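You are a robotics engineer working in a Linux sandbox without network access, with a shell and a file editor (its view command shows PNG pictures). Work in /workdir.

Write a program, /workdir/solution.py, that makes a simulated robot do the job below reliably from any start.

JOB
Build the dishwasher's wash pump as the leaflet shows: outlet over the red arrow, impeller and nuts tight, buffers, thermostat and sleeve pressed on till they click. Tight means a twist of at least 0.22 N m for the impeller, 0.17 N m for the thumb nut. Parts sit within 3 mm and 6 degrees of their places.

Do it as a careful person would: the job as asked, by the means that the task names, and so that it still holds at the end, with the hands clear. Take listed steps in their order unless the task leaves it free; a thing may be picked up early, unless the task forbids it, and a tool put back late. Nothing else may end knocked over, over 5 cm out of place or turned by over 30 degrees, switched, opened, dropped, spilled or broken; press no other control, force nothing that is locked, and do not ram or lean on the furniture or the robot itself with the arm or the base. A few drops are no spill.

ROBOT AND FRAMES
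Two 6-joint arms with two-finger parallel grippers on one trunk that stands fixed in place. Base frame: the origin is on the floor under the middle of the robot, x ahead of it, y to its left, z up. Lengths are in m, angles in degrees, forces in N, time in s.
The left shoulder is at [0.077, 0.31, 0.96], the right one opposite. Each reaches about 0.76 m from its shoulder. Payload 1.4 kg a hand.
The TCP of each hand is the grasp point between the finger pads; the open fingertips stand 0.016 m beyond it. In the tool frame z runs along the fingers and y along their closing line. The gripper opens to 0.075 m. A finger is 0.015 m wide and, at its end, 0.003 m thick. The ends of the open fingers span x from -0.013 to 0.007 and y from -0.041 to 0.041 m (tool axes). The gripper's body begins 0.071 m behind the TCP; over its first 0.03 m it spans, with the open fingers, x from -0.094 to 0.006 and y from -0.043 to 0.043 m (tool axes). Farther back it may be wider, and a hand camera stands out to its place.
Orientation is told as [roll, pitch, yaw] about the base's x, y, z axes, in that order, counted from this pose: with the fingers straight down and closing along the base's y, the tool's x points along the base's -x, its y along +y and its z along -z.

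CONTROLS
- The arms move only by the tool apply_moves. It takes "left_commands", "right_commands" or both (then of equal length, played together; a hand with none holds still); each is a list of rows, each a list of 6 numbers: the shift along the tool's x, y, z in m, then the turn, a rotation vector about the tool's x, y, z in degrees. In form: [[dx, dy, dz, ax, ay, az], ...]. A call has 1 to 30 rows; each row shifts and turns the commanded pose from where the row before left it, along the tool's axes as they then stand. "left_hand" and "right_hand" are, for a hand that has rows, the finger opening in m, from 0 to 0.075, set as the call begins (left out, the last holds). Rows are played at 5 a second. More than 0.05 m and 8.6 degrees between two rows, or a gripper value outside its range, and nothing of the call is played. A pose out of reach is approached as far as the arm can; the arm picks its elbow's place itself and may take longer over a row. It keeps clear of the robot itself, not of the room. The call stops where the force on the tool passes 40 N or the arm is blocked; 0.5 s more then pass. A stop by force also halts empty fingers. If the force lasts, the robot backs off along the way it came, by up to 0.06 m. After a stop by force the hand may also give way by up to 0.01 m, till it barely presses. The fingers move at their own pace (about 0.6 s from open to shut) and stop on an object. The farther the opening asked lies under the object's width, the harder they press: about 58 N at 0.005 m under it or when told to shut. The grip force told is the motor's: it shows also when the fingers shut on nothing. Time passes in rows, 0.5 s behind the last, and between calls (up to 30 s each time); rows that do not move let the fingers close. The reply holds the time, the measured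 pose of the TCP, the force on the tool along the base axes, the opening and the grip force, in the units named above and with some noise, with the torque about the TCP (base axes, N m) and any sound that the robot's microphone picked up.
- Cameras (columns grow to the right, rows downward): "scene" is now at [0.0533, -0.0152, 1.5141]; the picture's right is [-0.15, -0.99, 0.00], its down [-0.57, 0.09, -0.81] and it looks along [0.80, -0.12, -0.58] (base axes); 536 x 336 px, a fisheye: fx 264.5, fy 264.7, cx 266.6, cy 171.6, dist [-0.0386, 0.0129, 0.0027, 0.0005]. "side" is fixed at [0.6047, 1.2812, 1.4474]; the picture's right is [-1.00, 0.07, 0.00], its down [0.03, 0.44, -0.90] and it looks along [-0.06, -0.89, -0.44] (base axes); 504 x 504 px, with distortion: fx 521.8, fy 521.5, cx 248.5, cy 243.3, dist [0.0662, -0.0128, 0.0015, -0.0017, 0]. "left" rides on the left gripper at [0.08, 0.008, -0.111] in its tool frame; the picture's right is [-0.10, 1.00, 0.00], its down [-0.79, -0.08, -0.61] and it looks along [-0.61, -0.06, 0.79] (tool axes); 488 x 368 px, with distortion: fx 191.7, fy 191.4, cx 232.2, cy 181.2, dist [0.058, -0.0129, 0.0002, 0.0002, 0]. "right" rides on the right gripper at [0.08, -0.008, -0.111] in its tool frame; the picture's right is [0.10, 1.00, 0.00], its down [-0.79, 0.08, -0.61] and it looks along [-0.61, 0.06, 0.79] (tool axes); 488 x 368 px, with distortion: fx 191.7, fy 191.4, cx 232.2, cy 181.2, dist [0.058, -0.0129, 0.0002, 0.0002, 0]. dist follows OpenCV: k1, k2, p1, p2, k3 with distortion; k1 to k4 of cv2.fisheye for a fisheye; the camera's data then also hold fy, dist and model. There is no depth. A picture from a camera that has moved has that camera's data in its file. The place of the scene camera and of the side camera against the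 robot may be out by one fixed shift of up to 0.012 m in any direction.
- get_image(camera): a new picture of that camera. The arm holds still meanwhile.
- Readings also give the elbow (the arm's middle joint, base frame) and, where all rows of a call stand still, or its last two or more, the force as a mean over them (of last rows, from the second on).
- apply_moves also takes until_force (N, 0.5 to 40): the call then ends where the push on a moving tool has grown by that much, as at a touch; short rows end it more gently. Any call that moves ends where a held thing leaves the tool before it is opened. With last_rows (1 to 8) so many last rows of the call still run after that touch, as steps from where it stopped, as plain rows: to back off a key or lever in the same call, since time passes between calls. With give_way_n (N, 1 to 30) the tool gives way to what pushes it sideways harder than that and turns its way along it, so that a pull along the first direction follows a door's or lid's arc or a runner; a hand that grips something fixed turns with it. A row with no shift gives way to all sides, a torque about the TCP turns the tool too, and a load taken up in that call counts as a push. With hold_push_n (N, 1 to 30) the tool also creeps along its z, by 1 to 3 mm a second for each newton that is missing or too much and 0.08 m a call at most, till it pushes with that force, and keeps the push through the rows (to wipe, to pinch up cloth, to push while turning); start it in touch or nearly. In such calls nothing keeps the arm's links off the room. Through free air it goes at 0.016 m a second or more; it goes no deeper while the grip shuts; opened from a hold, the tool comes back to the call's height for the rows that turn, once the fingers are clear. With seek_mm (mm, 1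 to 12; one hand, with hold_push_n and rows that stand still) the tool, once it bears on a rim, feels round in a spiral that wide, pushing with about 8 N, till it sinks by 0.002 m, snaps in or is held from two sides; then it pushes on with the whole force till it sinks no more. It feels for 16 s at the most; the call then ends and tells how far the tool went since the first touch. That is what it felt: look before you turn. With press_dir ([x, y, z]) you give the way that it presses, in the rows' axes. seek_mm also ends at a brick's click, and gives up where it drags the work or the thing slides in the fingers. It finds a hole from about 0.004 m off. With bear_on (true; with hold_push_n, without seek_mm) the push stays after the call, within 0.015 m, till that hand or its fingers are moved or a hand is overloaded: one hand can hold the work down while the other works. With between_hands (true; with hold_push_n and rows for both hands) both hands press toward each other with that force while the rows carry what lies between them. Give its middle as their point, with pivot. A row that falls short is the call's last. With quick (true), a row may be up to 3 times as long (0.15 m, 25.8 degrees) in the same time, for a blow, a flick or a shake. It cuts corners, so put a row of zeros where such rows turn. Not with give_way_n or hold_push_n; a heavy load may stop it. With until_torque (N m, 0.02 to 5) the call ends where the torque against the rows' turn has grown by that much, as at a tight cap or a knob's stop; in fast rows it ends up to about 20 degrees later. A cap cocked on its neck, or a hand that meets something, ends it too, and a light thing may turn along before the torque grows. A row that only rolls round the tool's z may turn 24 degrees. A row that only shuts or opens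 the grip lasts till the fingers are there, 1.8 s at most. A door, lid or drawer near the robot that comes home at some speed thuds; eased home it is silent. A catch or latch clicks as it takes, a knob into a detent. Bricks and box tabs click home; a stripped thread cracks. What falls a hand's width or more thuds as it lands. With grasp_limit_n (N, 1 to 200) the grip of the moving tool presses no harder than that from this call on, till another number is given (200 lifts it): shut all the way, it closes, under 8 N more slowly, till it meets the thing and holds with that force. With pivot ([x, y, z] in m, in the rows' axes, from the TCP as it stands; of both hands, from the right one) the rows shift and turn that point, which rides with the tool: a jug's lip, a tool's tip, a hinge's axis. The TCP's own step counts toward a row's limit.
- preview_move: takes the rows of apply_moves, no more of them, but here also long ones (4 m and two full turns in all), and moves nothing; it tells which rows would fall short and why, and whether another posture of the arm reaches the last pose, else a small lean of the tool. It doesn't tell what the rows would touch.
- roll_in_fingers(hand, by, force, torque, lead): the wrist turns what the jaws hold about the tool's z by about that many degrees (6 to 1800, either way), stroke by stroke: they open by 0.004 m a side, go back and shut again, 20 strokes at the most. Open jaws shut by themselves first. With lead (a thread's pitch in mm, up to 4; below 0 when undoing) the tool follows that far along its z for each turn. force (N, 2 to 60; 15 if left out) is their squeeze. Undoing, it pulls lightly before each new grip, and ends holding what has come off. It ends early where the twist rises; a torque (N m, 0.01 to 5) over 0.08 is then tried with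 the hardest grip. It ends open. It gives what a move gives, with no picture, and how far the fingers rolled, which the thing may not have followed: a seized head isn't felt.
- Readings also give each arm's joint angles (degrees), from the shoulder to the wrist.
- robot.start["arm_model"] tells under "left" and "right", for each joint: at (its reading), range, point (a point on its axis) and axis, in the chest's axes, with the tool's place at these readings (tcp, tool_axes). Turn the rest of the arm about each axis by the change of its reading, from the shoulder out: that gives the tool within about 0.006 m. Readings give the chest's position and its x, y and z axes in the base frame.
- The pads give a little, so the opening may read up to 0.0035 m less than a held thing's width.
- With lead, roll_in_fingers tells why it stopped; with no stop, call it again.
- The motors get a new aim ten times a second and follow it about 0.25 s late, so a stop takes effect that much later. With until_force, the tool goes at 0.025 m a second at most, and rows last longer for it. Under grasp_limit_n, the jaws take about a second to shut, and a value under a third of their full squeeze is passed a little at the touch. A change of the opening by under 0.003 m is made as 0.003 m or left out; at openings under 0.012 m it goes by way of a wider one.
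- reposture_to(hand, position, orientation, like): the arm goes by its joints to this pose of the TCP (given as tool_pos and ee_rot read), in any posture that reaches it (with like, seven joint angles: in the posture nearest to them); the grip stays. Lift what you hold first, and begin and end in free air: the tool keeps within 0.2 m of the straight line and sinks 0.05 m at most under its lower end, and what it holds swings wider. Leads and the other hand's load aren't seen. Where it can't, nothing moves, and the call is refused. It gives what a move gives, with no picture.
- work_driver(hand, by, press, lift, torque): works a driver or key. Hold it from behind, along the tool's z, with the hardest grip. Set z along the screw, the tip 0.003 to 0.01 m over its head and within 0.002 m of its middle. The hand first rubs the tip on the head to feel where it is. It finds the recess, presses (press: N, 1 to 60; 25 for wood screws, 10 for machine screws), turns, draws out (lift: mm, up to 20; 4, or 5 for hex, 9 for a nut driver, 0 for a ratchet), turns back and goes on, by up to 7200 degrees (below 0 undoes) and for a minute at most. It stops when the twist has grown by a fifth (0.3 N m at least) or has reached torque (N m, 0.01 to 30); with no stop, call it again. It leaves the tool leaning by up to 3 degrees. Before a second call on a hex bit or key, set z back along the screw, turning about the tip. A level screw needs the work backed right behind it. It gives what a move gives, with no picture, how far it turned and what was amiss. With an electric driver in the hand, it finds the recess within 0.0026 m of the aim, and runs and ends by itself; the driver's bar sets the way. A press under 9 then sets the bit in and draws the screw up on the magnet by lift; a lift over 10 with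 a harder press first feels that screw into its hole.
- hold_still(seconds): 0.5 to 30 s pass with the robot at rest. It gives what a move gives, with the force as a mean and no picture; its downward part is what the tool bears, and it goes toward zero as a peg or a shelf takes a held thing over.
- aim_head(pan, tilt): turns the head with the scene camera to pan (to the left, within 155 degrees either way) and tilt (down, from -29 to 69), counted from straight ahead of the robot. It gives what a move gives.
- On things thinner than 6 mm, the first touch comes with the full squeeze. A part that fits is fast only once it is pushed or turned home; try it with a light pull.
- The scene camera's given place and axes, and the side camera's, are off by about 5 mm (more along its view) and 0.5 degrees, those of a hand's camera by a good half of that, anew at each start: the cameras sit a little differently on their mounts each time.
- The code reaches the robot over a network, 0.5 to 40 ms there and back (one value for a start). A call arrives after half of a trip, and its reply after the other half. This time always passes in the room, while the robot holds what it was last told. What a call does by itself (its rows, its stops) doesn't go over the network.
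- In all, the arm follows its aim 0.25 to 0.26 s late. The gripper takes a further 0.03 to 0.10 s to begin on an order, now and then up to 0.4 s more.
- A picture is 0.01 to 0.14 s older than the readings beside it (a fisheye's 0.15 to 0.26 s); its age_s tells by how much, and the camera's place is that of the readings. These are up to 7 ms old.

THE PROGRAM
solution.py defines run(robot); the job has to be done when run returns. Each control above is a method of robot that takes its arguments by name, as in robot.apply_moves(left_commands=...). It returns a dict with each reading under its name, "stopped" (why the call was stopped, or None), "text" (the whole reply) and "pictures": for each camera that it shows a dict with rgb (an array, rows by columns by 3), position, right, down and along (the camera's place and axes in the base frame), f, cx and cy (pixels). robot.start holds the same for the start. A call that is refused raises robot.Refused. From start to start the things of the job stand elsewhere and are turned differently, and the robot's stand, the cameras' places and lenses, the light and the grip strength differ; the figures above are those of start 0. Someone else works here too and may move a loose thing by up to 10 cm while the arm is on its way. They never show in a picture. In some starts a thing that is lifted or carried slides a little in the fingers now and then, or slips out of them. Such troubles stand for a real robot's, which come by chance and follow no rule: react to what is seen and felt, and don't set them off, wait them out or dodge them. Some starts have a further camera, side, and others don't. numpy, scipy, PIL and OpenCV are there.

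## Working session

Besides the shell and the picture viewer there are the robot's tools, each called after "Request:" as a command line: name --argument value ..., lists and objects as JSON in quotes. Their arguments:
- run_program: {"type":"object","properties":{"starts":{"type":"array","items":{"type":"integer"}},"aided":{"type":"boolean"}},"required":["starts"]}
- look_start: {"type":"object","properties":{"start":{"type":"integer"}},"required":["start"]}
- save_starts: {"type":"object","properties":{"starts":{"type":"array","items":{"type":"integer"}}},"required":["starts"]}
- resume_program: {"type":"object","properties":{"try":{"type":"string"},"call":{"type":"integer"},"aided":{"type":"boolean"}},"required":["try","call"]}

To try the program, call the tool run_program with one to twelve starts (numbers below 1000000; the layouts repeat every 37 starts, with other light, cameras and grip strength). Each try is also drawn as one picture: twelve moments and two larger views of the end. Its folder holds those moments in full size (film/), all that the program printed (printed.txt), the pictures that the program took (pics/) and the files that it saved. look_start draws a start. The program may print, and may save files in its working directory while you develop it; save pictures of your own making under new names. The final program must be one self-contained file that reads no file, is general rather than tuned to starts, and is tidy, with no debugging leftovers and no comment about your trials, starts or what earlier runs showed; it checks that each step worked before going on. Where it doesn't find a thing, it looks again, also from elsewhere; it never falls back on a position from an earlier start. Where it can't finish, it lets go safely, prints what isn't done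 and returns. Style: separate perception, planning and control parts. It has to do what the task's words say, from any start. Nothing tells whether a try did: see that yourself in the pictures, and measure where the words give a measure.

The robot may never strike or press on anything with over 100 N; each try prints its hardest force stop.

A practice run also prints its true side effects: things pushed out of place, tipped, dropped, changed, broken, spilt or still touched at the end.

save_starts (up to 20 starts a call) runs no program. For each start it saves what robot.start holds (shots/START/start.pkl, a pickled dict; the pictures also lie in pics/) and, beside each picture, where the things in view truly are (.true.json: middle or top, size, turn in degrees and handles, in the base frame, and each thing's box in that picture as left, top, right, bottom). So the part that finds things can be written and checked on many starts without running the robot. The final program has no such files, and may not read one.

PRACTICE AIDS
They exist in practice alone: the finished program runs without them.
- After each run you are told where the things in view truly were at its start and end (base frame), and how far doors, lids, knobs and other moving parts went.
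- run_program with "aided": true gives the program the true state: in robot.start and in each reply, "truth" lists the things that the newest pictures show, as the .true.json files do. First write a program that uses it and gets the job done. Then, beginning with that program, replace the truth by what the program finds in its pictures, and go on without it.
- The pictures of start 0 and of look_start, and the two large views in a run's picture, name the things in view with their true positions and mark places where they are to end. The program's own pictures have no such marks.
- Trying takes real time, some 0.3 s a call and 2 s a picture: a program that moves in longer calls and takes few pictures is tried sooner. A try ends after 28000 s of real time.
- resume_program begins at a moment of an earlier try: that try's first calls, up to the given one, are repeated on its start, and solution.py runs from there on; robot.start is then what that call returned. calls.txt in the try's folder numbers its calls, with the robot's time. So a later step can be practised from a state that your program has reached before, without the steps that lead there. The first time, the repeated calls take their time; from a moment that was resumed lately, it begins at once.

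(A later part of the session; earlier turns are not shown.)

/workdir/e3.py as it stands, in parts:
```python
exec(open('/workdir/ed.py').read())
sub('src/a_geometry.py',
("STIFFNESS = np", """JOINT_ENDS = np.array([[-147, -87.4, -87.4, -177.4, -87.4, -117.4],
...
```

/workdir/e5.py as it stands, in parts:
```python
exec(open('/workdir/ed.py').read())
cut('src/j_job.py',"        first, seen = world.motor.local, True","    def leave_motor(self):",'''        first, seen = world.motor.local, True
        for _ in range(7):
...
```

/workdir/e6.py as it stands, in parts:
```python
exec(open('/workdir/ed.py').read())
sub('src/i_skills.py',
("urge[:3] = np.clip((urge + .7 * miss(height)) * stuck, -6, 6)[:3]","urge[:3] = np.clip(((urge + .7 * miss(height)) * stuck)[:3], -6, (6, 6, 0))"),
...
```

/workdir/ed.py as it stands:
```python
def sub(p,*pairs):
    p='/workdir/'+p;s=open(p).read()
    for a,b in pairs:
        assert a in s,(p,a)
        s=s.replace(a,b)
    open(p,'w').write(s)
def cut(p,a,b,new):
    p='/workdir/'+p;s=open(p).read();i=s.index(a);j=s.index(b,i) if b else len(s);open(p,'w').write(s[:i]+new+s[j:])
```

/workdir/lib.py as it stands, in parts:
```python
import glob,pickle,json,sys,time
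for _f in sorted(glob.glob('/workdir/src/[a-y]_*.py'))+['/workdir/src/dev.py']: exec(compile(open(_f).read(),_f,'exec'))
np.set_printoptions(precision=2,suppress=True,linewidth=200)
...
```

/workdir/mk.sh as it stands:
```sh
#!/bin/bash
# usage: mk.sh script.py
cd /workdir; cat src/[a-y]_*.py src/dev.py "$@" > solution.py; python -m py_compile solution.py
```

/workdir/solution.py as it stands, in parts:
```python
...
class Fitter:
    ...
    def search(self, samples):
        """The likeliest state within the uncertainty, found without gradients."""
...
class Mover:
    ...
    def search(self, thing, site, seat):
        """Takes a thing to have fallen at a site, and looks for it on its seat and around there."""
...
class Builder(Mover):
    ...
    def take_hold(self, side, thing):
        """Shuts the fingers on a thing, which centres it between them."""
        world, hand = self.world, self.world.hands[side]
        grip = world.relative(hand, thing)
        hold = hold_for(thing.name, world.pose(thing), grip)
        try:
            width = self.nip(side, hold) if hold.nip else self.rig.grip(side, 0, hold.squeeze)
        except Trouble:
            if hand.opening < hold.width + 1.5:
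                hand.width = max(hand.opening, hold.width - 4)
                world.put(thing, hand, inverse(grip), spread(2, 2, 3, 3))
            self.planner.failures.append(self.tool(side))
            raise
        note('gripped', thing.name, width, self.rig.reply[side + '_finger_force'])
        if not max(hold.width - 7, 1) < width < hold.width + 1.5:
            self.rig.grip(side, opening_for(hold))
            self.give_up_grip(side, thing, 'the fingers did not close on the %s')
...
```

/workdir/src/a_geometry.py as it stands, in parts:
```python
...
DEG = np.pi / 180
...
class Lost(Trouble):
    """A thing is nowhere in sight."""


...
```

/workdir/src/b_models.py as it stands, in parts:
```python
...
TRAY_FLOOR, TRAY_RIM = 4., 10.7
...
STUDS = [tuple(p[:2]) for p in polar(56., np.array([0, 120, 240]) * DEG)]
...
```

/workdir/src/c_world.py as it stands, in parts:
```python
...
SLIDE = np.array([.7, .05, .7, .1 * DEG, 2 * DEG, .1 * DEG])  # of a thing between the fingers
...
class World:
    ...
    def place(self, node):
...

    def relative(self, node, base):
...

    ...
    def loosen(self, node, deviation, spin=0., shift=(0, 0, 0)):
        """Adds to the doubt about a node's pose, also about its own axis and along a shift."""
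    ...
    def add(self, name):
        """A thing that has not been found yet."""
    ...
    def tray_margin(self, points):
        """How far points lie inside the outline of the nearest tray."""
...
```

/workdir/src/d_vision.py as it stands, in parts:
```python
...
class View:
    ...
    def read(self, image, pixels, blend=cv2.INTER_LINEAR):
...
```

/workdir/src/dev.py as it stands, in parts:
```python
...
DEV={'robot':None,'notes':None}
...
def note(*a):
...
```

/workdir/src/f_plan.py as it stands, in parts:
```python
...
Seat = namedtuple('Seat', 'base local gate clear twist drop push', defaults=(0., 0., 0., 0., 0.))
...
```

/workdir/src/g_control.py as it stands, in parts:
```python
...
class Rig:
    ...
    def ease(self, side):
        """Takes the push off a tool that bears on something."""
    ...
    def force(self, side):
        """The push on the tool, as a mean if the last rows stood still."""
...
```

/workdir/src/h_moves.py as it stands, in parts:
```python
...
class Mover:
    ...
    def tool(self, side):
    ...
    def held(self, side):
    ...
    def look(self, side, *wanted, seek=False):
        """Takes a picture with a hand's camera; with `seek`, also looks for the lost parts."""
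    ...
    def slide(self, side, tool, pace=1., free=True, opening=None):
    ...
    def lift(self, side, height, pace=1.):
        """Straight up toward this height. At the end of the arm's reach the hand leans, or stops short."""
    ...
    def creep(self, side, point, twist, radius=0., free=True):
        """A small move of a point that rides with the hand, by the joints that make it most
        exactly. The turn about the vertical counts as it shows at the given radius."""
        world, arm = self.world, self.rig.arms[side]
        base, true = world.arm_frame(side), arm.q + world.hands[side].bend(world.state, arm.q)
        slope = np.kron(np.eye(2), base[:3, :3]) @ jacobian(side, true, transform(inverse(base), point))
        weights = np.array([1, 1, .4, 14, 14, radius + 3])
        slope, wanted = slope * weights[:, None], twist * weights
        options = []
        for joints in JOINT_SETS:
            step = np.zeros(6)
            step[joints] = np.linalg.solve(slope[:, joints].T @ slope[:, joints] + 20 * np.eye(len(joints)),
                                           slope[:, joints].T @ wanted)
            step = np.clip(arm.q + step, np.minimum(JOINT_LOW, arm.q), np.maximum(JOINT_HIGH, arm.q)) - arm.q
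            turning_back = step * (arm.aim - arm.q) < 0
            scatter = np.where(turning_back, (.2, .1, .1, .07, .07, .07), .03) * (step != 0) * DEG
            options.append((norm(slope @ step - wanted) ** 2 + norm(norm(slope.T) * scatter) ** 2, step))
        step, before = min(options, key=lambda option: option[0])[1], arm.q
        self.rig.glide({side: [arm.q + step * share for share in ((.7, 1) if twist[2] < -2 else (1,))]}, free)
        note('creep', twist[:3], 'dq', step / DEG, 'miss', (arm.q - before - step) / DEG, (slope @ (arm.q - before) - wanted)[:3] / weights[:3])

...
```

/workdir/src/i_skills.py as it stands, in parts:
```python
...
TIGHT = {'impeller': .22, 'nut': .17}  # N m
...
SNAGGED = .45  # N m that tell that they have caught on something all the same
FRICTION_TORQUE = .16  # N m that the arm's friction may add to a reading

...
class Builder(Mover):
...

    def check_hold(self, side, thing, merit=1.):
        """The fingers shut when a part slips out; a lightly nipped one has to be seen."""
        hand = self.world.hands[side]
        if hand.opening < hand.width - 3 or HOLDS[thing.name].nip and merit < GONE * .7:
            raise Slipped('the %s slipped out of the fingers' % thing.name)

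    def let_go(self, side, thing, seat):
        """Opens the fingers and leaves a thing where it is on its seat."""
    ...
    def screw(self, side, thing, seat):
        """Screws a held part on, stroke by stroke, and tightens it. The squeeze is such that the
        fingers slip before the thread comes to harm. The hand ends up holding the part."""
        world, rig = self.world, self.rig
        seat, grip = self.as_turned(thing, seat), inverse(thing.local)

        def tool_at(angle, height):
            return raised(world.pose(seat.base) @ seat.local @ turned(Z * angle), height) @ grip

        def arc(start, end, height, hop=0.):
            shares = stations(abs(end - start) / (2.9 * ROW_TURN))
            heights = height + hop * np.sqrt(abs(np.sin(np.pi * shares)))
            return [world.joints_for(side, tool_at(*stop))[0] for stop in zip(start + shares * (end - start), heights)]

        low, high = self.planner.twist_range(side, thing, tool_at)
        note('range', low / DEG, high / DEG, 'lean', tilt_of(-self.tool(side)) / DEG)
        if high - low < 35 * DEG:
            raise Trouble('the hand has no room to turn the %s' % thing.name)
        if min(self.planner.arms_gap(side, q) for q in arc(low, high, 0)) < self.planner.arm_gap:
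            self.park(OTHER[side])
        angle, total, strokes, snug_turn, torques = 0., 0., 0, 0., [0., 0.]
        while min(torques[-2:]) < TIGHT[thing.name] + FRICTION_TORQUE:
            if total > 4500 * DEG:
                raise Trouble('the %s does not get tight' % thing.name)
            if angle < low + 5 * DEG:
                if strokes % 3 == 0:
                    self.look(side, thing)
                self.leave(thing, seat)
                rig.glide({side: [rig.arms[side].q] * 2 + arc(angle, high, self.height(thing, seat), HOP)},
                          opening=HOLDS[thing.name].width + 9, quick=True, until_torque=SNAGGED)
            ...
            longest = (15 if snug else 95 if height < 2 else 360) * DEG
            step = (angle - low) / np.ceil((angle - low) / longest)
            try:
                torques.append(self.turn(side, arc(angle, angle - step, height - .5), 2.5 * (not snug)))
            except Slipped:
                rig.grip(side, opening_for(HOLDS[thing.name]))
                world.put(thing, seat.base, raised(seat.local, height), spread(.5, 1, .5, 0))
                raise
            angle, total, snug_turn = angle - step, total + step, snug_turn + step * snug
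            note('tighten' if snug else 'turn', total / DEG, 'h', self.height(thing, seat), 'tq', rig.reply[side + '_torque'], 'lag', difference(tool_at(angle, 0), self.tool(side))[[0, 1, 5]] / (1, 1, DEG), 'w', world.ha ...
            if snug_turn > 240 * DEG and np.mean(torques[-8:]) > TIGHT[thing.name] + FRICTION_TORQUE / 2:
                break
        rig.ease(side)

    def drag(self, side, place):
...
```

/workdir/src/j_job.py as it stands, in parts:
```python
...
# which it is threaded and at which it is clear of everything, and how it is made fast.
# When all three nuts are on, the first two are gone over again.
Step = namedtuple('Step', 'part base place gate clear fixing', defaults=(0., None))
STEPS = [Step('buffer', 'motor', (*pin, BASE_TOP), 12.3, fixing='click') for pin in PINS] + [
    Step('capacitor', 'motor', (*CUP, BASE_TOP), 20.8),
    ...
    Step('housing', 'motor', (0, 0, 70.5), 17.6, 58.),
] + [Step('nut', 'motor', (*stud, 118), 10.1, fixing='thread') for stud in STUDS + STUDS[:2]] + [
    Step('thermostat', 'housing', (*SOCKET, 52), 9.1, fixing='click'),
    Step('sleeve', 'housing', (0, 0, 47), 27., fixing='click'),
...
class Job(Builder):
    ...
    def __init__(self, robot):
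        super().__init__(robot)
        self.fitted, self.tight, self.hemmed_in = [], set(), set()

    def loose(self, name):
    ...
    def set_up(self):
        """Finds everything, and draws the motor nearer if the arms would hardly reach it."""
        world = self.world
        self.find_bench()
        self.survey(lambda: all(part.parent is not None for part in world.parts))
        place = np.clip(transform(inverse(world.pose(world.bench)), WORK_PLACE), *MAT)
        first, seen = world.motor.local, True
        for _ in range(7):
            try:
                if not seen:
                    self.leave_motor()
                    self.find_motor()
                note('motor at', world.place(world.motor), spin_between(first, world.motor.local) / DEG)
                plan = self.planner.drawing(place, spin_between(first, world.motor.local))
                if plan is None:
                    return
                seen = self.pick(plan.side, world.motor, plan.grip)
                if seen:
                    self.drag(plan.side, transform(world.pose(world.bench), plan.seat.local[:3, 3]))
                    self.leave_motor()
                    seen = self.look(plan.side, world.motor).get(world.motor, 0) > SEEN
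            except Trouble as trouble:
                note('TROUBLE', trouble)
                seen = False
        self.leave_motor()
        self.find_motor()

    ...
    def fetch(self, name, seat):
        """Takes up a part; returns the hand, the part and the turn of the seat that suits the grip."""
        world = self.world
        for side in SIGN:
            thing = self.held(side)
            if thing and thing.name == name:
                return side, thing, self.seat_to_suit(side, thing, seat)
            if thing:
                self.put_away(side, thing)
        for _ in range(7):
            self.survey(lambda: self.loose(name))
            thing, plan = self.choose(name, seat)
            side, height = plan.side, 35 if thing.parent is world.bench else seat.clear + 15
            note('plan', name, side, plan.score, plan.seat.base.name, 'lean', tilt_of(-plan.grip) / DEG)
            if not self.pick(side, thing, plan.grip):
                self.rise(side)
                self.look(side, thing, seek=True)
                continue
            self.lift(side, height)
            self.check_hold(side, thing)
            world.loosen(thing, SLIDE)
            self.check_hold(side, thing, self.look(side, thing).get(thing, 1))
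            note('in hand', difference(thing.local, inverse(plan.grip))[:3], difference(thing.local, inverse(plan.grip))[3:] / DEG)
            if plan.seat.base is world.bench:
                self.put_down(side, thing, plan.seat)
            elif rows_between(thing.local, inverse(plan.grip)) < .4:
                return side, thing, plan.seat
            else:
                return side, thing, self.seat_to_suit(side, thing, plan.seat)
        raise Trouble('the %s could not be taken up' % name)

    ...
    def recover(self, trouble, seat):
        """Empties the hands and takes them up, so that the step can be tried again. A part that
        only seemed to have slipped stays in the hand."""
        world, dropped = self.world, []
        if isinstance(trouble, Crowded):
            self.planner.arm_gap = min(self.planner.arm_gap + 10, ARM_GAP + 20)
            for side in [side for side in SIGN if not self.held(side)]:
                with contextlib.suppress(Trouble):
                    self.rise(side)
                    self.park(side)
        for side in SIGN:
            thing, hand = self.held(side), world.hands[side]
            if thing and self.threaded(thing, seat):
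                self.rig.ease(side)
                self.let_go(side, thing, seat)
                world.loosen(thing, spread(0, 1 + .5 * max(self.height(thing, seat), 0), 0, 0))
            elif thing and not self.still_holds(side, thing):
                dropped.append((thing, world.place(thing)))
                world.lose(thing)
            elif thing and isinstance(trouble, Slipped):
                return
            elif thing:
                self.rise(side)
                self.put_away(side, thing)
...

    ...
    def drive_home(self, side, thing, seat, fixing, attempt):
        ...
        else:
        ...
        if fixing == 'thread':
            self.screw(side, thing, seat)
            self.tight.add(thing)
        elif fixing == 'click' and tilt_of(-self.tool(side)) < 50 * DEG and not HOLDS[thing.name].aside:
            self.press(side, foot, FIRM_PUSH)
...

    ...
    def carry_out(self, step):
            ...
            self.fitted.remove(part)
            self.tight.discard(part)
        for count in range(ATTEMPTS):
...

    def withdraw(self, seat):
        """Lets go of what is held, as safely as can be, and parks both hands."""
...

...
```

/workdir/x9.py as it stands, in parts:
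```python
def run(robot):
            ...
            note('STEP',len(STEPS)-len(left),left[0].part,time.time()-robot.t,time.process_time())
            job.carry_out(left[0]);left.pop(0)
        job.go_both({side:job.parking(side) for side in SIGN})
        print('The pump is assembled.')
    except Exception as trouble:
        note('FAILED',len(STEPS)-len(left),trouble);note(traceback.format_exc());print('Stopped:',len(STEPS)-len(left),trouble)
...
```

```bash
cd /workdir; awk '/STEP 11/{f=1} /STEP 17/{f=0} f' runs/024_start104/notes.txt | grep -E "STEP|turn |tighten|TROUBLE|RESULT|down|range" | cut -c1-130
```

```text
 691  756.6 STEP 11 housing 1718.22 102.81
 729  797.0 down 1.65
 738  803.3 RESULT housing merit 0.59 [-0.26 -0.44  1.3 ] [-0.06 -0.14 -0.07] z 71.80 
 738  803.3 STEP 12 nut 1838.77 108.36
 786  858.6 down 4.63
 786  858.6 range -150.00 30.00 lean 20.47
 787  861.2 turn 150.00 h 5.68 tq [0.03, -0.13, 0.05] lag [-0.59 -1.28 -0.52] w 23.10 53.00 
 791  869.1 turn 330.00 h 5.24 tq [-0.03, -0.04, 0.01] lag [-2.59  1.26 -0.2 ] w 23.10 53.00 
 794  876.5 turn 510.00 h 5.52 tq [0.16, -0.34, 0.03] lag [-2.17  1.05 -0.11] w 23.10 53.50 
 797  883.9 turn 690.00 h 6.48 tq [0.13, -0.15, 0.04] lag [-2.26  0.81 -0.07] w 23.40 53.60 
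 801  891.9 turn 870.00 h 3.14 tq [0.0, -0.04, 0.05] lag [-1.97  1.71  0.13] w 23.40 52.70 
 804  899.5 turn 1050.00 h 1.93 tq [0.16, -0.32, 0.04] lag [-1.56  0.5   0.08] w 23.10 53.60 
 807  905.9 turn 1140.00 h 2.24 tq [0.01, -0.11, 0.05] lag [-1.71 -1.   -0.49] w 23.10 53.10 
 808  908.1 turn 1230.00 h 2.17 tq [0.12, -0.29, 0.06] lag [-1.57  0.95 -0.01] w 23.10 52.10 
 812  915.8 turn 1410.00 h 1.08 tq [-0.19, 0.3, 0.02] lag [-1.87  2.   -0.1 ] w 23.10 53.10 
 815  922.4 turn 1500.00 h 1.14 tq [-0.03, 0.04, 0.01] lag [-1.57 -1.26 -0.35] w 23.10 52.80 
 816  924.6 turn 1590.00 h 1.34 tq [0.28, -0.25, 0.08] lag [-1.61  0.52  0.27] w 23.10 52.90 
 819  931.6 turn 1680.00 h 2.17 tq [-0.12, 0.24, 0.08] lag [-2.48 -1.57 -0.53] w 23.40 53.20 
 820  933.7 turn 1770.00 h 2.05 tq [-0.02, 0.12, 0.06] lag [-1.48  2.12 -0.01] w 23.40 53.00 
 824  941.2 turn 1950.00 h 0.63 tq [0.01, 0.12, 0.06] lag [-2.21  2.37  0.14] w 23.40 52.70 
 827  948.0 turn 2040.00 h 0.05 tq [-0.07, 0.06, 0.01] lag [-2.07 -1.37 -0.47] w 23.10 52.70 
 828  950.1 turn 2130.00 h -0.23 tq [-0.1, 0.17, 0.09] lag [-1.51  0.98 -0.33] w 23.10 52.90 
 831  956.7 turn 2220.00 h -0.01 tq [-0.04, -0.08, 0.12] lag [-2.46 -1.7  -0.3 ] w 23.10 53.00 
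 832  958.8 turn 2310.00 h 0.66 tq [-0.26, 0.28, 0.21] lag [-2.12  1.75 -1.25] w 23.10 52.90 
 836  965.0 tighten 2325.00 h 0.27 tq [0.01, -0.16, 0.25] lag [ 0.95 -4.23 -2.06] w 23.40 53.00 
 837  966.3 tighten 2340.00 h -0.02 tq [-0.13, 0.03, 0.16] lag [ 0.07 -3.27 -1.1 ] w 23.40 53.30 
 838  967.6 tighten 2355.00 h 0.32 tq [-0.05, 0.21, 0.2] lag [-0.48 -3.59 -1.34] w 23.40 52.90 
 839  969.0 tighten 2370.00 h 0.31 tq [-0.02, 0.02, 0.19] lag [-1.2  -3.19 -1.64] w 23.40 52.60 
 840  970.3 tighten 2385.00 h 0.12 tq [0.16, 0.0, 0.24] lag [-2.11 -2.64 -1.24] w 23.40 53.00 
 841  971.6 tighten 2400.00 h 0.08 tq [-0.08, -0.11, 0.21] lag [-2.77 -2.   -1.56] w 23.40 52.70 
 842  973.0 tighten 2415.00 h 0.35 tq [-0.02, -0.07, 0.44] lag [-2.54 -0.78 -2.51] w 23.70 53.50 
 843  974.3 tighten 2430.00 h 0.51 tq [0.16, 0.0, 0.34] lag [-4.37 -0.79 -1.61] w 23.10 53.10 
 851  979.0 RESULT nut merit 0.48 [-0.23  0.06  1.13] [0.46 0.17 0.  ] z 119.13 
 851  979.0 STEP 13 nut 2768.24 122.93
 882 1015.5 down 5.25
 882 1015.5 range -100.00 80.00 lean 13.81
 883 1017.8 turn 100.00 h 5.21 tq [0.13, 0.04, 0.05] lag [-0.38  0.12 -0.42] w 23.40 53.10 
 887 1025.6 turn 280.00 h 4.11 tq [0.05, 0.04, 0.05] lag [-1.5   0.83 -0.01] w 23.10 53.30 
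 890 1033.0 turn 460.00 h 2.84 tq [0.02, 0.12, 0.19] lag [-0.84  0.92 -1.06] w 23.10 53.40 
 893 1038.6 tighten 475.00 h 2.59 tq [-0.25, 0.05, 0.12] lag [ 1.18 -1.08 -1.24] w 23.10 52.30 
 894 1040.0 tighten 488.75 h 2.36 tq [0.06, -0.12, 0.1] lag [ 1.12 -1.21 -1.03] w 23.10 52.70 
 895 1042.5 turn 640.00 h 1.69 tq [-0.01, 0.12, 0.19] lag [-2.4   1.76 -1.27] w 23.10 52.60 
 899 1050.3 turn 820.00 h 2.63 tq [-0.16, 0.2, 0.13] lag [-0.91  1.36 -0.92] w 23.40 53.20 
 902 1056.2 tighten 835.00 h 2.59 tq [-0.23, 0.04, 0.2] lag [ 1.03 -0.89 -1.99] w 23.40 53.00 
 903 1057.5 tighten 848.75 h 2.62 tq [-0.17, 0.1, 0.19] lag [ 0.89 -1.2  -1.85] w 23.40 52.90 
 904 1058.8 tighten 862.50 h 2.48 tq [0.12, -0.16, 0.11] lag [ 0.44 -1.18 -1.47] w 23.40 53.10 
 905 1060.2 tighten 876.25 h 2.26 tq [-0.03, -0.17, 0.23] lag [-0.09 -0.99 -2.16] w 23.40 52.30 
 906 1061.5 tighten 890.00 h 2.43 tq [0.03, 0.06, 0.27] lag [-0.71 -0.83 -1.82] w 23.40 53.00 
 907 1062.8 tighten 903.75 h 2.37 tq [0.08, 0.11, 0.11] lag [-0.41 -1.44 -1.11] w 23.40 52.90 
 908 1064.2 tighten 917.50 h 2.26 tq [0.01, 0.03, 0.33] lag [-0.74 -1.2  -2.01] w 23.40 53.00 
 909 1065.5 tighten 931.25 h 2.45 tq [-0.12, 0.0, 0.26] lag [-1.27 -0.88 -2.02] w 23.40 52.80 
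 910 1066.8 tighten 945.00 h 2.62 tq [-0.17, -0.05, 0.11] lag [-1.48 -0.87 -0.98] w 23.40 53.20 
 911 1068.3 tighten 958.75 h 2.21 tq [0.26, -0.12, 0.23] lag [-1.46 -0.53 -1.23] w 23.40 52.70 
 912 1069.6 tighten 972.50 h 2.41 tq [-0.19, 0.12, 0.22] lag [-1.62 -0.09 -1.8 ] w 23.40 53.10 
 913 1070.9 tighten 986.25 h 2.35 tq [-0.19, 0.14, 0.16] lag [-1.47  0.32 -1.45] w 23.40 53.60 
 914 1072.2 tighten 1000.00 h 2.23 tq [-0.15, 0.15, 0.14] lag [-1.28  0.71 -1.17] w 23.40 53.30 
 917 1079.5 turn 1180.00 h 0.96 tq [0.28, -0.13, 0.21] lag [-3.    1.89 -1.38] w 23.40 52.80 
 921 1085.5 tighten 1195.00 h 2.54 tq [0.08, -0.2, 0.38] lag [ 0.14 -0.63 -2.38] w 23.40 52.80 
 922 1086.8 tighten 1208.75 h 2.30 tq [-0.17, 0.04, 0.34] lag [ 0.03 -0.29 -2.41] w 23.40 53.40 
 930 1091.5 RESULT nut merit 0.46 [ 0.3  -0.19  3.22] [ 0.61  1.84 -0.01] z 121.22 
 930 1091.5 STEP 14 nut 3297.93 132.10
 962 1128.4 down 4.70
 962 1128.4 range -90.00 90.00 lean 11.58
 963 1130.7 turn 90.00 h 4.27 tq [0.04, 0.05, 0.06] lag [-1.26  0.74 -0.35] w 23.70 53.00 
 967 1138.6 turn 270.00 h 3.57 tq [0.14, -0.14, 0.04] lag [ 1.41 -1.38 -0.62] w 23.40 52.90 
 970 1145.8 turn 450.00 h 2.71 tq [-0.03, 0.0, 0.05] lag [ 2.08 -1.83 -0.83] w 23.40 53.30 
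 973 1153.3 turn 630.00 h 1.48 tq [0.06, -0.07, 0.07] lag [ 2.   -1.35 -0.44] w 23.40 53.10 
 977 1161.1 turn 810.00 h 2.75 tq [0.09, -0.04, -0.02] lag [ 1.22 -1.23 -0.43] w 23.10 52.60 
 980 1168.5 turn 990.00 h 1.59 tq [-0.02, 0.02, 0.06] lag [ 2.72 -2.14 -0.43] w 23.40 52.40 
 983 1175.1 turn 1080.00 h 1.33 tq [-0.05, 0.11, 0.07] lag [ 1.67  0.96 -0.23] w 23.10 52.60 
 984 1177.2 turn 1170.00 h 0.92 tq [-0.22, 0.15, 0.1] lag [ 1.38 -0.64 -1.32] w 23.40 53.30 
 988 1185.0 turn 1350.00 h 1.77 tq [0.1, -0.09, 0.11] lag [ 2.91 -2.14 -1.27] w 23.10 53.30 
 991 1191.6 turn 1440.00 h 1.53 tq [-0.11, 0.01, 0.15] lag [ 1.21  1.26 -0.96] w 23.40 53.20 
 992 1193.7 turn 1530.00 h 0.86 tq [-0.13, 0.02, 0.16] lag [ 1.26 -0.64 -1.4 ] w 23.40 52.60 
 995 1200.3 turn 1620.00 h 0.06 tq [-0.01, 0.02, 0.21] lag [ 1.83  0.92 -1.48] w 23.40 52.80 
 996 1201.6 tighten 1635.00 h 0.28 tq [-0.11, 0.02, 0.23] lag [ 1.25  1.74 -1.37] w 23.40 53.60 
 997 1202.7 tighten 1647.50 h 0.30 tq [-0.23, -0.07, 0.21] lag [ 1.38  1.45 -1.49] w 23.40 52.50 
 998 1203.9 tighten 1660.00 h -0.42 tq [-0.25, -0.01, 0.21] lag [ 1.76  1.26 -1.74] w 23.40 53.40 
 999 1205.0 tighten 1672.50 h -0.73 tq [-0.34, -0.03, 0.2] lag [ 1.7   1.06 -1.85] w 23.40 52.90 
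1000 1206.1 tighten 1685.00 h 0.08 tq [-0.38, 0.08, 0.2] lag [ 1.46  0.4  -1.88] w 23.40 52.30 
1001 1207.2 tighten 1697.50 h 0.23 tq [-0.03, -0.09, 0.23] lag [ 1.45  0.05 -1.64] w 23.70 52.90 
1002 1208.4 tighten 1710.00 h -0.21 tq [-0.29, 0.26, 0.24] lag [ 1.18 -0.45 -1.62] w 23.40 53.40 
1006 1214.6 tighten 1725.00 h 2.00 tq [0.08, -0.2, 0.18] lag [-2.47  2.82 -0.87] w 23.70 52.70 
1007 1216.0 tighten 1738.75 h 2.11 tq [0.07, -0.08, 0.22] lag [-1.61  2.95 -0.77] w 23.70 53.40 
1008 1217.3 tighten 1752.50 h 2.09 tq [0.02, 0.05, 0.21] lag [-1.07  3.47 -0.95] w 23.40 53.00 
1009 1218.6 tighten 1766.25 h 2.05 tq [0.01, -0.17, 0.19] lag [-0.61  4.24 -1.13] w 23.40 52.30 
1010 1220.0 tighten 1780.00 h 2.24 tq [0.05, 0.04, 0.23] lag [-0.16  4.25 -1.33] w 23.40 53.20 
1011 1221.3 tighten 1793.75 h 2.10 tq [-0.03, -0.04, 0.23] lag [ 0.75  3.81 -1.26] w 23.40 52.70 
1012 1222.6 tighten 1807.50 h 1.98 tq [-0.16, -0.06, 0.2] lag [ 2.01  2.5  -1.65] w 23.40 52.90 
1013 1223.9 tighten 1821.25 h 1.93 tq [-0.16, -0.12, 0.23] lag [ 2.5   2.44 -1.85] w 23.40 52.90 
1014 1225.3 tighten 1835.00 h 1.88 tq [-0.1, -0.1, 0.18] lag [ 2.78  2.25 -1.65] w 23.40 53.20 
1015 1226.6 tighten 1848.75 h 1.88 tq [-0.11, 0.03, 0.22] lag [ 2.94  1.06 -1.69] w 23.40 52.50 
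1016 1227.9 tighten 1862.50 h 1.72 tq [-0.19, -0.01, 0.25] lag [ 2.85  0.36 -1.95] w 23.70 52.80 
1017 1229.3 tighten 1876.25 h 1.82 tq [-0.1, 0.04, 0.23] lag [ 3.01 -0.85 -1.8 ] w 23.70 53.20 
1018 1230.6 tighten 1890.00 h 1.66 tq [-0.15, 0.1, 0.23] lag [ 2.68 -1.48 -1.89] w 23.70 53.50 
1021 1236.4 tighten 1905.00 h 1.64 tq [0.03, -0.26, 0.21] lag [-1.57  1.53 -1.29] w 23.70 53.10 
1022 1237.8 tighten 1918.75 h 1.44 tq [0.05, -0.22, 0.23] lag [-1.23  1.84 -1.38] w 23.70 52.50 
1023 1239.1 tighten 1932.50 h 1.55 tq [0.04, -0.21, 0.23] lag [-1.22  2.27 -1.19] w 23.70 52.90 
1024 1240.4 tighten 1946.25 h 1.65 tq [-0.01, -0.15, 0.11] lag [-1.01  0.44 -0.78] w 23.40 53.30 
1025 1241.8 tighten 1960.00 h 1.72 tq [-0.08, -0.19, 0.26] lag [-1.67  0.15 -1.72] w 23.10 53.10 
1026 1243.1 tighten 1973.75 h 1.47 tq [-0.1, -0.19, 0.23] lag [-1.95  0.01 -1.77] w 23.10 53.00 
1027 1244.4 tighten 1987.50 h 1.37 tq [-0.07, -0.08, 0.29] lag [-2.36  0.17 -1.96] w 23.10 53.50 
1028 1245.8 tighten 2001.25 h 1.54 tq [-0.03, -0.06, 0.33] lag [-3.01  0.56 -1.96] w 23.40 52.90 
1029 1247.1 tighten 2015.00 h 1.54 tq [-0.03, 0.02, 0.32] lag [-3.13  1.   -2.11] w 23.40 53.40 
1030 1248.4 tighten 2028.75 h 0.70 tq [-0.02, -0.02, 0.34] lag [-2.95  1.18 -2.47] w 23.40 52.70 
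1038 1253.2 RESULT nut merit 0.63 [ 0.81 -0.4   1.39] [-0.01  2.29  0.02] z 119.39 
1038 1253.2 STEP 15 nut 4091.74 142.34
1052 1272.5 down 1.84
1052 1272.5 range -80.00 90.00 lean 22.00
1053 1273.8 tighten 13.33 h 0.74 tq [0.06, 0.02, 0.2] lag [ 1.84 -1.66 -1.54] w 23.40 53.00 
1054 1274.9 tighten 26.67 h 1.55 tq [0.04, 0.03, 0.57] lag [ 0.03  0.64 -2.83] w 23.70 53.40 
1055 1276.0 tighten 40.00 h 1.34 tq [0.0, -0.05, 0.2] lag [ 0.8   0.11 -1.5 ] w 23.40 52.50 
1056 1277.2 tighten 53.33 h 1.41 tq [0.04, -0.04, 0.58] lag [ 0.41 -0.21 -2.85] w 23.40 53.30 
1057 1278.3 tighten 66.67 h 1.44 tq [0.12, -0.03, 0.27] lag [ 1.16 -0.83 -1.61] w 23.70 52.70 
1058 1279.5 tighten 80.00 h 1.62 tq [0.1, -0.11, 0.49] lag [-0.23  0.13 -2.25] w 23.40 53.20 
1062 1285.5 tighten 94.17 h 0.95 tq [-0.07, 0.1, 0.22] lag [ 0.55 -3.25 -1.29] w 23.10 53.00 
1063 1286.8 tighten 108.33 h 1.02 tq [-0.09, 0.22, 0.5] lag [-1.15 -2.06 -2.61] w 23.70 52.50 
1064 1288.1 tighten 122.50 h 0.93 tq [-0.07, -0.03, 0.17] lag [-0.74 -2.89 -1.12] w 23.40 53.30 
1065 1289.4 tighten 136.67 h 0.92 tq [-0.03, 0.21, 0.5] lag [-1.56 -2.94 -2.89] w 23.70 53.00 
1066 1290.8 tighten 150.83 h 1.01 tq [-0.07, 0.04, 0.19] lag [-1.7  -1.99 -1.24] w 23.40 52.70 
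1067 1292.1 tighten 165.00 h 0.91 tq [-0.03, 0.1, 0.52] lag [-2.46 -1.76 -2.99] w 23.70 52.90 
1068 1293.4 tighten 179.17 h 0.95 tq [0.09, -0.04, 0.15] lag [-1.83 -1.11 -1.02] w 23.40 53.00 
1069 1294.8 tighten 193.33 h 1.01 tq [0.12, -0.02, 0.57] lag [-2.69 -0.56 -3.29] w 23.40 53.80 
1070 1296.1 tighten 207.50 h 0.86 tq [0.09, 0.02, 0.2] lag [-1.38  0.06 -1.1 ] w 23.70 52.50 
1071 1297.4 tighten 221.67 h 1.14 tq [0.12, -0.11, 0.52] lag [-2.35  0.51 -2.81] w 23.40 53.20 
1072 1298.8 tighten 235.83 h 1.24 tq [0.05, 0.02, 0.28] lag [-0.46 -0.1  -1.1 ] w 23.70 52.90 
1073 1300.1 tighten 250.00 h 1.63 tq [-0.04, 0.0, 0.51] lag [-2.01  0.35 -2.28] w 23.40 53.10 
1081 1306.2 RESULT nut merit 0.62 [ 0.18 -0.04  1.39] [2.58 0.14 0.01] z 119.39 
1081 1306.2 STEP 16 nut 4433.96 147.86
1094 1329.1 down 3.10
1094 1329.1 range -90.00 90.00 lean 14.56
1095 1330.5 tighten 15.00 h 2.93 tq [-0.07, -0.01, 0.06] lag [ 0.13  0.42 -0.41] w 23.70 52.90 
1096 1331.7 tighten 27.50 h 3.11 tq [0.09, -0.24, 0.06] lag [-0.45 -0.12 -0.3 ] w 23.70 53.30 
1097 1333.4 turn 90.00 h 2.75 tq [-0.1, -0.21, 0.0] lag [-0.1   0.82 -0.05] w 23.70 53.10 
1101 1341.2 turn 270.00 h 2.65 tq [-0.08, -0.27, 0.01] lag [-1.59 -2.6   0.03] w 23.70 52.90 
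1104 1348.6 turn 450.00 h 1.85 tq [-0.12, -0.25, 0.04] lag [-0.78 -0.98 -0.75] w 23.70 53.30 
1107 1355.2 turn 540.00 h 1.43 tq [-0.01, 0.0, 0.04] lag [ 2.11 -1.02 -0.39] w 23.70 53.10 
1108 1357.3 turn 630.00 h 1.24 tq [-0.14, -0.12, 0.04] lag [-1.24 -1.98 -0.31] w 23.70 53.00 
1112 1365.2 turn 810.00 h 1.52 tq [0.12, 0.22, 0.08] lag [-0.75 -1.29 -1.33] w 23.10 53.10 
1115 1371.8 turn 900.00 h 1.18 tq [-0.06, 0.12, 0.47] lag [ 0.52 -0.21 -3.72] w 23.40 53.70 
1116 1373.1 tighten 915.00 h 0.91 tq [-0.06, 0.07, 0.42] lag [ 0.71 -0.84 -3.36] w 23.40 52.70 
1122 1377.4 RESULT nut merit 0.73 [ 0.27 -0.02  1.64] [1.89 0.45 0.02] z 119.64 
```

```bash
cd /workdir; cp -r src src_old7; cat > p.py <<'E'
exec(open('/workdir/ed.py').read())
sub('src/a_geometry.py',('''    """A thing is nowhere in sight."""''','''    """A thing is nowhere in sight, or not to be had."""'''))
sub('src/i_skills.py',
('''        fingers slip before the thread comes to harm. The hand ends up holding the part."""''',
 '''        fingers slip before the thread comes to harm. The hand ends up holding the part.
        Returns the angle by which the part turned before it first felt tight."""'''),
('''        angle, total, strokes, snug_turn, torques = 0., 0., 0, 0., [0., 0.]
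        while min(torques[-2:]) < TIGHT[thing.name] + FRICTION_TORQUE:''',
 '''        angle, total, slack, snug_turn, strokes, torques = 0., 0., 0., 0., 0, [0., 0.]
        tight = TIGHT[thing.name] + FRICTION_TORQUE
        while min(torques[-2:]) < tight:'''),
('''            angle, total, snug_turn = angle - step, total + step, snug_turn + step * snug
''','''            angle, total, snug_turn = angle - step, total + step, snug_turn + step * snug
            slack += step * (max(torques[:-1]) < tight)
'''),
('''np.mean(torques[-8:]) > TIGHT[thing.name] + FRICTION_TORQUE / 2:
                break
        rig.ease(side)
''','''np.mean(torques[-8:]) > tight - FRICTION_TORQUE / 2:
                break
        rig.ease(side)
        return slack
'''),
('''FRICTION_TORQUE = .16''','''WEDGED = 5.  # N of pull that tell that a tray comes up with a part
FRICTION_TORQUE = .16'''),
('''    def check_hold(self''','''    def take_up(self, side, thing, height):
        """Lifts a gripped thing. One that is wedged on a tray's rim is set back rather than forced."""
        world, start, rest = self.world, self.tool(side), self.world.relative(thing, self.world.bench)
        on_rim = abs(world.tray_margin(world.place(thing))) < 6 and rest[2, 3] < TRAY_RIM
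        self.lift(side, height)
        self.check_hold(side, thing)
        if on_rim and self.rig.force(side)[2] < -WEDGED:
            self.slide(side, start, .5, free=False)
            self.let_go(side, thing, Seat(world.bench, rest))
            thing.fallen = True
            raise Lost('the %s is stuck fast on the rim of its tray' % thing.name)
        world.loosen(thing, SLIDE)
        self.check_hold(side, thing, self.look(side, thing).get(thing, 1))

    def check_hold(self'''))
sub('src/j_job.py',
('''# When all three nuts are on, the first two are gone over again.
''',''),
('''STEPS = [Step('buffer',''','''NUTS = [Step('nut', 'motor', (*stud, 118), 10.1, fixing='thread') for stud in STUDS]
STEPS = [Step('buffer','''),
('''] + [Step('nut', 'motor', (*stud, 118), 10.1, fixing='thread') for stud in STUDS + STUDS[:2]] + [
''','''    *NUTS,
'''),
('''        self.fitted, self.tight, self.hemmed_in = [], set(), set()
''','''        self.fitted, self.hemmed_in = [], set()
        self.tight = {}  # for each part that is screwed tight, by how much it turned last time
'''),
('''            self.lift(side, height)
            self.check_hold(side, thing)
            world.loosen(thing, SLIDE)
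            self.check_hold(side, thing, self.look(side, thing).get(thing, 1))
''','''            self.take_up(side, thing, height)
'''),
('''            self.screw(side, thing, seat)
            self.tight.add(thing)
''','''            self.tight[thing] = self.screw(side, thing, seat)
'''),
('''            self.tight.discard(part)''','''            del self.tight[part]'''),
('''    def withdraw(self''','''    def go_over_nuts(self):
        """Tightening a nut may ease the others: goes round till two in a row are found tight."""
        in_a_row = 0
        for step in 3 * NUTS:
            self.carry_out(step)
            note('SLACK', self.tight[self.fitted[-1]] / DEG)
            in_a_row = in_a_row + 1 if self.tight[self.fitted[-1]] < 90 * DEG else 0
            if in_a_row == 2:
                break

    def withdraw(self'''),
('''            job.carry_out(left[0])
''','''            job.carry_out(left[0])
            if left[0] is NUTS[-1]:
                job.go_over_nuts()
'''))
sub('x9.py',('job.carry_out(left[0]);left.pop(0)','job.carry_out(left[0])\n            if left[0] is NUTS[-1]: job.go_over_nuts()\n            left.pop(0)'))
E
python p.py; grep -n "self.tight\|bench = \|self.bench" src/j_job.py src/c_world.py; sed -n 84,104p src/c_world.py; grep -n "note(\|true_of\|fmt(" src/[a-y]_*.py | cut -c1-110
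```

```text
src/j_job.py:40:        self.tight = {}  # for each part that is screwed tight, by how much it turned last time
src/j_job.py:245:            self.tight[thing] = self.screw(side, thing, seat)
src/j_job.py:297:            del self.tight[part]
src/j_job.py:304:                fast = {'click': self.rig.clicks > clicks, 'thread': thing in self.tight}.get(step.fixing, True)
src/j_job.py:321:            note('SLACK', self.tight[self.fitted[-1]] / DEG)
src/j_job.py:322:            in_a_row = in_a_row + 1 if self.tight[self.fitted[-1]] < 90 * DEG else 0
src/c_world.py:98:        self.bench = Node(self, 'bench', None, pose(), np.zeros(6))
src/c_world.py:136:        self.put(thing, self.bench, inverse(self.pose(self.bench)) @ there, deviation)


class World:
    """What is known about the robot and the things, with its uncertainty."""

    def __init__(self, start):
        self.state, self.covariance, self.known = np.zeros(0), np.zeros((0, 0)), {}
        self.trunk = Node(self, 'trunk', None, pose(Z * 960), spread(1, 4, .7, 1.5))
        self.floor = Node(self, 'floor', self.trunk, pose(-Z * 960), spread(0, 0, 0, 0))
        self.hands = {side: Hand(self, side, self.floor) for side in SIGN}
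        self.cameras = {'scene': Node(self, 'scene', self.floor, pose(), spread(8, 8, .7, .7))}
        for side, hand in self.hands.items():
            mount = inverse(reported_tool(start, side)) @ reported_camera(start['pictures'][side])
            self.cameras[side] = Node(self, side, hand, mount, spread(2.4, 2.6, .25, .25))
        self.bench = Node(self, 'bench', None, pose(), np.zeros(6))
        self.things = []
        self.trays, self.motor = [self.add(name) for name in TRAYS], self.add('motor')
        self.parts = [self.add(name) for name in PARTS]

    def reserve(self, deviation, mean=0.):
        first, count = len(self.state), len(deviation)
src/e_find.py:215:        if closely or votes.argmax(): note('turns', thing.name, np.array(scores), votes)
src/e_find.py:226:            note('motor', merit)
src/e_find.py:238:        note('on seat', thing.name, merit)
src/e_find.py:267:        note('rests', thing.name, [(round(score, 2), round(tilt_of(there) / DEG), round(bear
src/e_find.py:285:            note('refit', thing.name, merit, better, difference(thing.local, dict((t, l) for
src/e_find.py:317:                    note('lost', thing.name, merits[thing])
src/g_control.py:94:                note('cut', reply['stopped'], [(k, v) for k, v in reply.items() if 'reach'
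src/g_control.py:111:                note('astray', side, (arm.aim - arm.q) / DEG)
src/h_moves.py:109:        note('creep', twist[:3], 'dq', step / DEG, 'miss', (arm.q - before - step) / DEG, (
src/h_moves.py:161:                    note('survey missing', [p.name for p in world.parts if p.parent is None
src/h_moves.py:186:                note('search', thing.name, thing.parent and world.pose(thing)[:3, 2:].T, tr
src/h_moves.py:202:        note('examined', thing.name, thing.parent and world.pose(thing)[:3, 2:].T, true_of(
src/i_skills.py:68:            note('at grip', thing.name, miss(0)[:3], miss(0)[3:] / DEG, self.rig.force(side
src/i_skills.py:100:            note('nip', asked, width, self.rig.reply[side + '_finger_force'])
src/i_skills.py:119:        note('gripped', thing.name, width, self.rig.reply[side + '_finger_force'])
src/i_skills.py:225:        note('brought', twist[:3], twist[3:] / DEG, [fmt(m.get(thing, -1)) for m in seen],
src/i_skills.py:237:        note('steer', height, 'h', -twist[2], twist[:2], twist[3:] / DEG, self.rig.force(s
src/i_skills.py:276:            note('wiggle', k, 'h', -twist[2], 'at', -twist[:2], 'for', target[:2], 'pull',
src/i_skills.py:293:                        note('THREADED', thing.name)
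src/i_skills.py:317:        note('down', self.height(thing, seat))
src/i_skills.py:331:            note('press', force, rig.force(side), difference(self.tool(side), start)[:3], 
src/i_skills.py:334:        note('eased', rig.force(side))
src/i_skills.py:341:        note('poke', thing.name, plan.side, 'lean', tilt_of(-plan.grip) / DEG)
src/i_skills.py:349:                note('feel', depth, twist[:3], self.rig.force(side))
src/i_skills.py:381:        note('range', low / DEG, high / DEG, 'lean', tilt_of(-self.tool(side)) / DEG)
src/i_skills.py:411:            note('tighten' if snug else 'turn', total / DEG, 'h', self.height(thing, seat)
src/i_skills.py:430:        note('dragged', done, norm(way), pull)
src/j_job.py:57:                note('motor at', world.place(world.motor), spin_between(first, world.motor.loc
src/j_job.py:67:                note('TROUBLE', trouble)
src/j_job.py:150:            note('plan', name, side, plan.score, plan.seat.base.name, 'lean', tilt_of(-plan.g
src/j_job.py:156:            note('in hand', difference(thing.local, inverse(plan.grip))[:3], difference(thing
src/j_job.py:270:        note('RESULT', thing.name, 'merit', merit, -twist[:3], twist[3:] / DEG, 'z', self.wor
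src/j_job.py:310:                note('TROUBLE', new_trouble)
src/j_job.py:321:            note('SLACK', self.tight[self.fitted[-1]] / DEG)
```

```bash
cd /workdir; cat > p.py <<'E'
exec(open('/workdir/ed.py').read())
sub('src/j_job.py',("            del self.tight[part]","            self.tight.pop(part, None)"),("for step in 3 * NUTS:","for step in 2 * NUTS:"))
E
python p.py
cat > strip.py <<'E'
import glob,re,ast,sys
out=[]
for f in sorted(glob.glob('/workdir/src/[a-y]_*.py')):
    if f.endswith('dev.py'): continue
    out+= [l for l in open(f).read().split('\n')[:-1] if not re.match(r'\s*(if .*: )?note\(',l) and not l.rstrip().endswith('#DEV')]
text='\n'.join(out).rstrip()+'\n'
text=text.replace("except Trouble as trouble:\n                seen = False","except Trouble:\n                seen = False")
ast.parse(text)
assert not re.search(r'\bnote\(|true_of|fmt\(|DEV',text)
open(sys.argv[1] if len(sys.argv)>1 else '/workdir/solution.py','w').write(text)
print(len(out),'lines; longest',max(map(len,out)))
E
python strip.py tmp/final.py; python -m pyflakes tmp/final.py 2>&1 | head; python - <<'E'
import ast,collections
src=open('/workdir/tmp/final.py').read();t=ast.parse(src)
# unused locals / names
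for fn in ast.walk(t):
    if isinstance(fn,ast.FunctionDef):
        st=collections.Counter();ld=collections.Counter()
        for n in ast.walk(fn):
            if isinstance(n,ast.Name): (st if isinstance(n.ctx,ast.Store) else ld)[n.id]+=1
        un=[k for k in st if not ld[k] and k!='_']+[a.arg for a in fn.args.args if not ld[a.arg] and a.arg!='self']
        if un: print(fn.name,fn.lineno,un)
import re
for n in ast.walk(t):
    if isinstance(n,(ast.FunctionDef,ast.ClassDef)) and len(re.findall(r'\b'+n.name+r'\b',src))<2 and not n.name.startswith('__'): print('unused def',n.name)
for n in t.body:
    if isinstance(n,ast.Assign):
        for m in ast.walk(n):
            if isinstance(m,ast.Name) and isinstance(m.ctx,ast.Store) and len(re.findall(r'\b'+m.id+r'\b',src))<2: print('unused const',m.id)
E
python fake2.py x9.py "(420,20)" 2>&1 | tail -3; grep -E "STEP|TROUBLE|FAILED|SLACK|Error" tmp/b/start999/notes.txt | cut -c1-100 | tail -30
```

```text
3113 lines; longest 126
python3.13: No module named pyflakes
find 1222 ['merit']
learn_trail 1988 ['trail']
creep 2209 ['before']
recover 2937 ['hand']
unused def run
The pump is assembled.
865.5999999999977 265
   9   13.9 STEP 0 buffer 2.14 2.76
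  31   48.5 STEP 1 buffer 5.07 5.90
  52   77.8 STEP 2 capacitor 6.98 8.01
  73  106.3 STEP 3 slinger 9.48 10.71
 104  147.8 STEP 4 seal plate 12.04 13.45
 131  179.7 STEP 5 seal seat 14.57 16.19
 156  211.8 STEP 6 spring seal 16.62 18.44
 179  243.1 STEP 7 impeller 18.62 20.65
 208  285.8 STEP 8 gasket 21.84 24.13
 224  305.8 STEP 9 heater tube 25.06 27.56
 251  340.9 STEP 10 guide ring 27.81 30.52
 274  368.0 STEP 11 housing 30.35 33.25
 300  405.8 STEP 12 nut 33.41 36.50
 329  448.1 STEP 13 nut 38.21 41.58
 359  492.5 STEP 14 nut 43.17 46.81
 409  568.7 SLACK 360.00
 430  604.2 SLACK 360.00
 451  639.1 SLACK 360.00
 471  667.7 SLACK 360.00
 492  703.2 SLACK 360.00
 513  738.1 SLACK 360.00
 513  738.1 STEP 15 thermostat 88.32 93.10
 545  781.3 STEP 16 sleeve 93.89 98.73
 584  828.4 STEP 17 clamp ring 98.85 103.91
```

```bash
cd /workdir; cat > p.py <<'E'
exec(open('/workdir/ed.py').read())
sub('src/h_moves.py',("        step, before = min(options, key=lambda option: option[0])[1], arm.q\n","        step = min(options, key=lambda option: option[0])[1]\n        before = arm.q #DEV\n"))
sub('src/j_job.py',("            thing, hand = self.held(side), world.hands[side]\n","            thing = self.held(side)\n"))
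E
python p.py; sed -n 168,186p src/e_find.py; ./mk.sh x9.py
```

```text
    def find(self, things):
        """Looks for these lost parts; each place goes to the kind that explains it best."""
        world, things = self.world, sorted(things, key=lambda thing: not thing.fallen)
        kinds = {thing.name: thing for thing in reversed(things)}
        spots = {fallen: self.free_spots(fallen) for fallen in {thing.fallen for thing in things}}
        found = [candidate for thing in kinds.values() if len(spots[thing.fallen])
                 for candidate in self.candidates(thing, spots[thing.fallen])]
        for merit, name, there, deviation in sorted(found, key=lambda c: -c[0]):
            thing = next((t for t in things if t.name == name and t.parent is None), None)
            if thing and self.vacant(transform(there, [thing.shape.middle]), thing.shape.radius, thing.fallen)[0]:
                before = world.snapshot()
                world.lay(thing, there, deviation)
                if self.merit(thing) * min(1, self.share_in_view(thing) + .35) < least_merit(thing) - .03:
                    world.restore(before)
                else:
                    thing.votes = 0.
                    self.check_turn(thing)
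```

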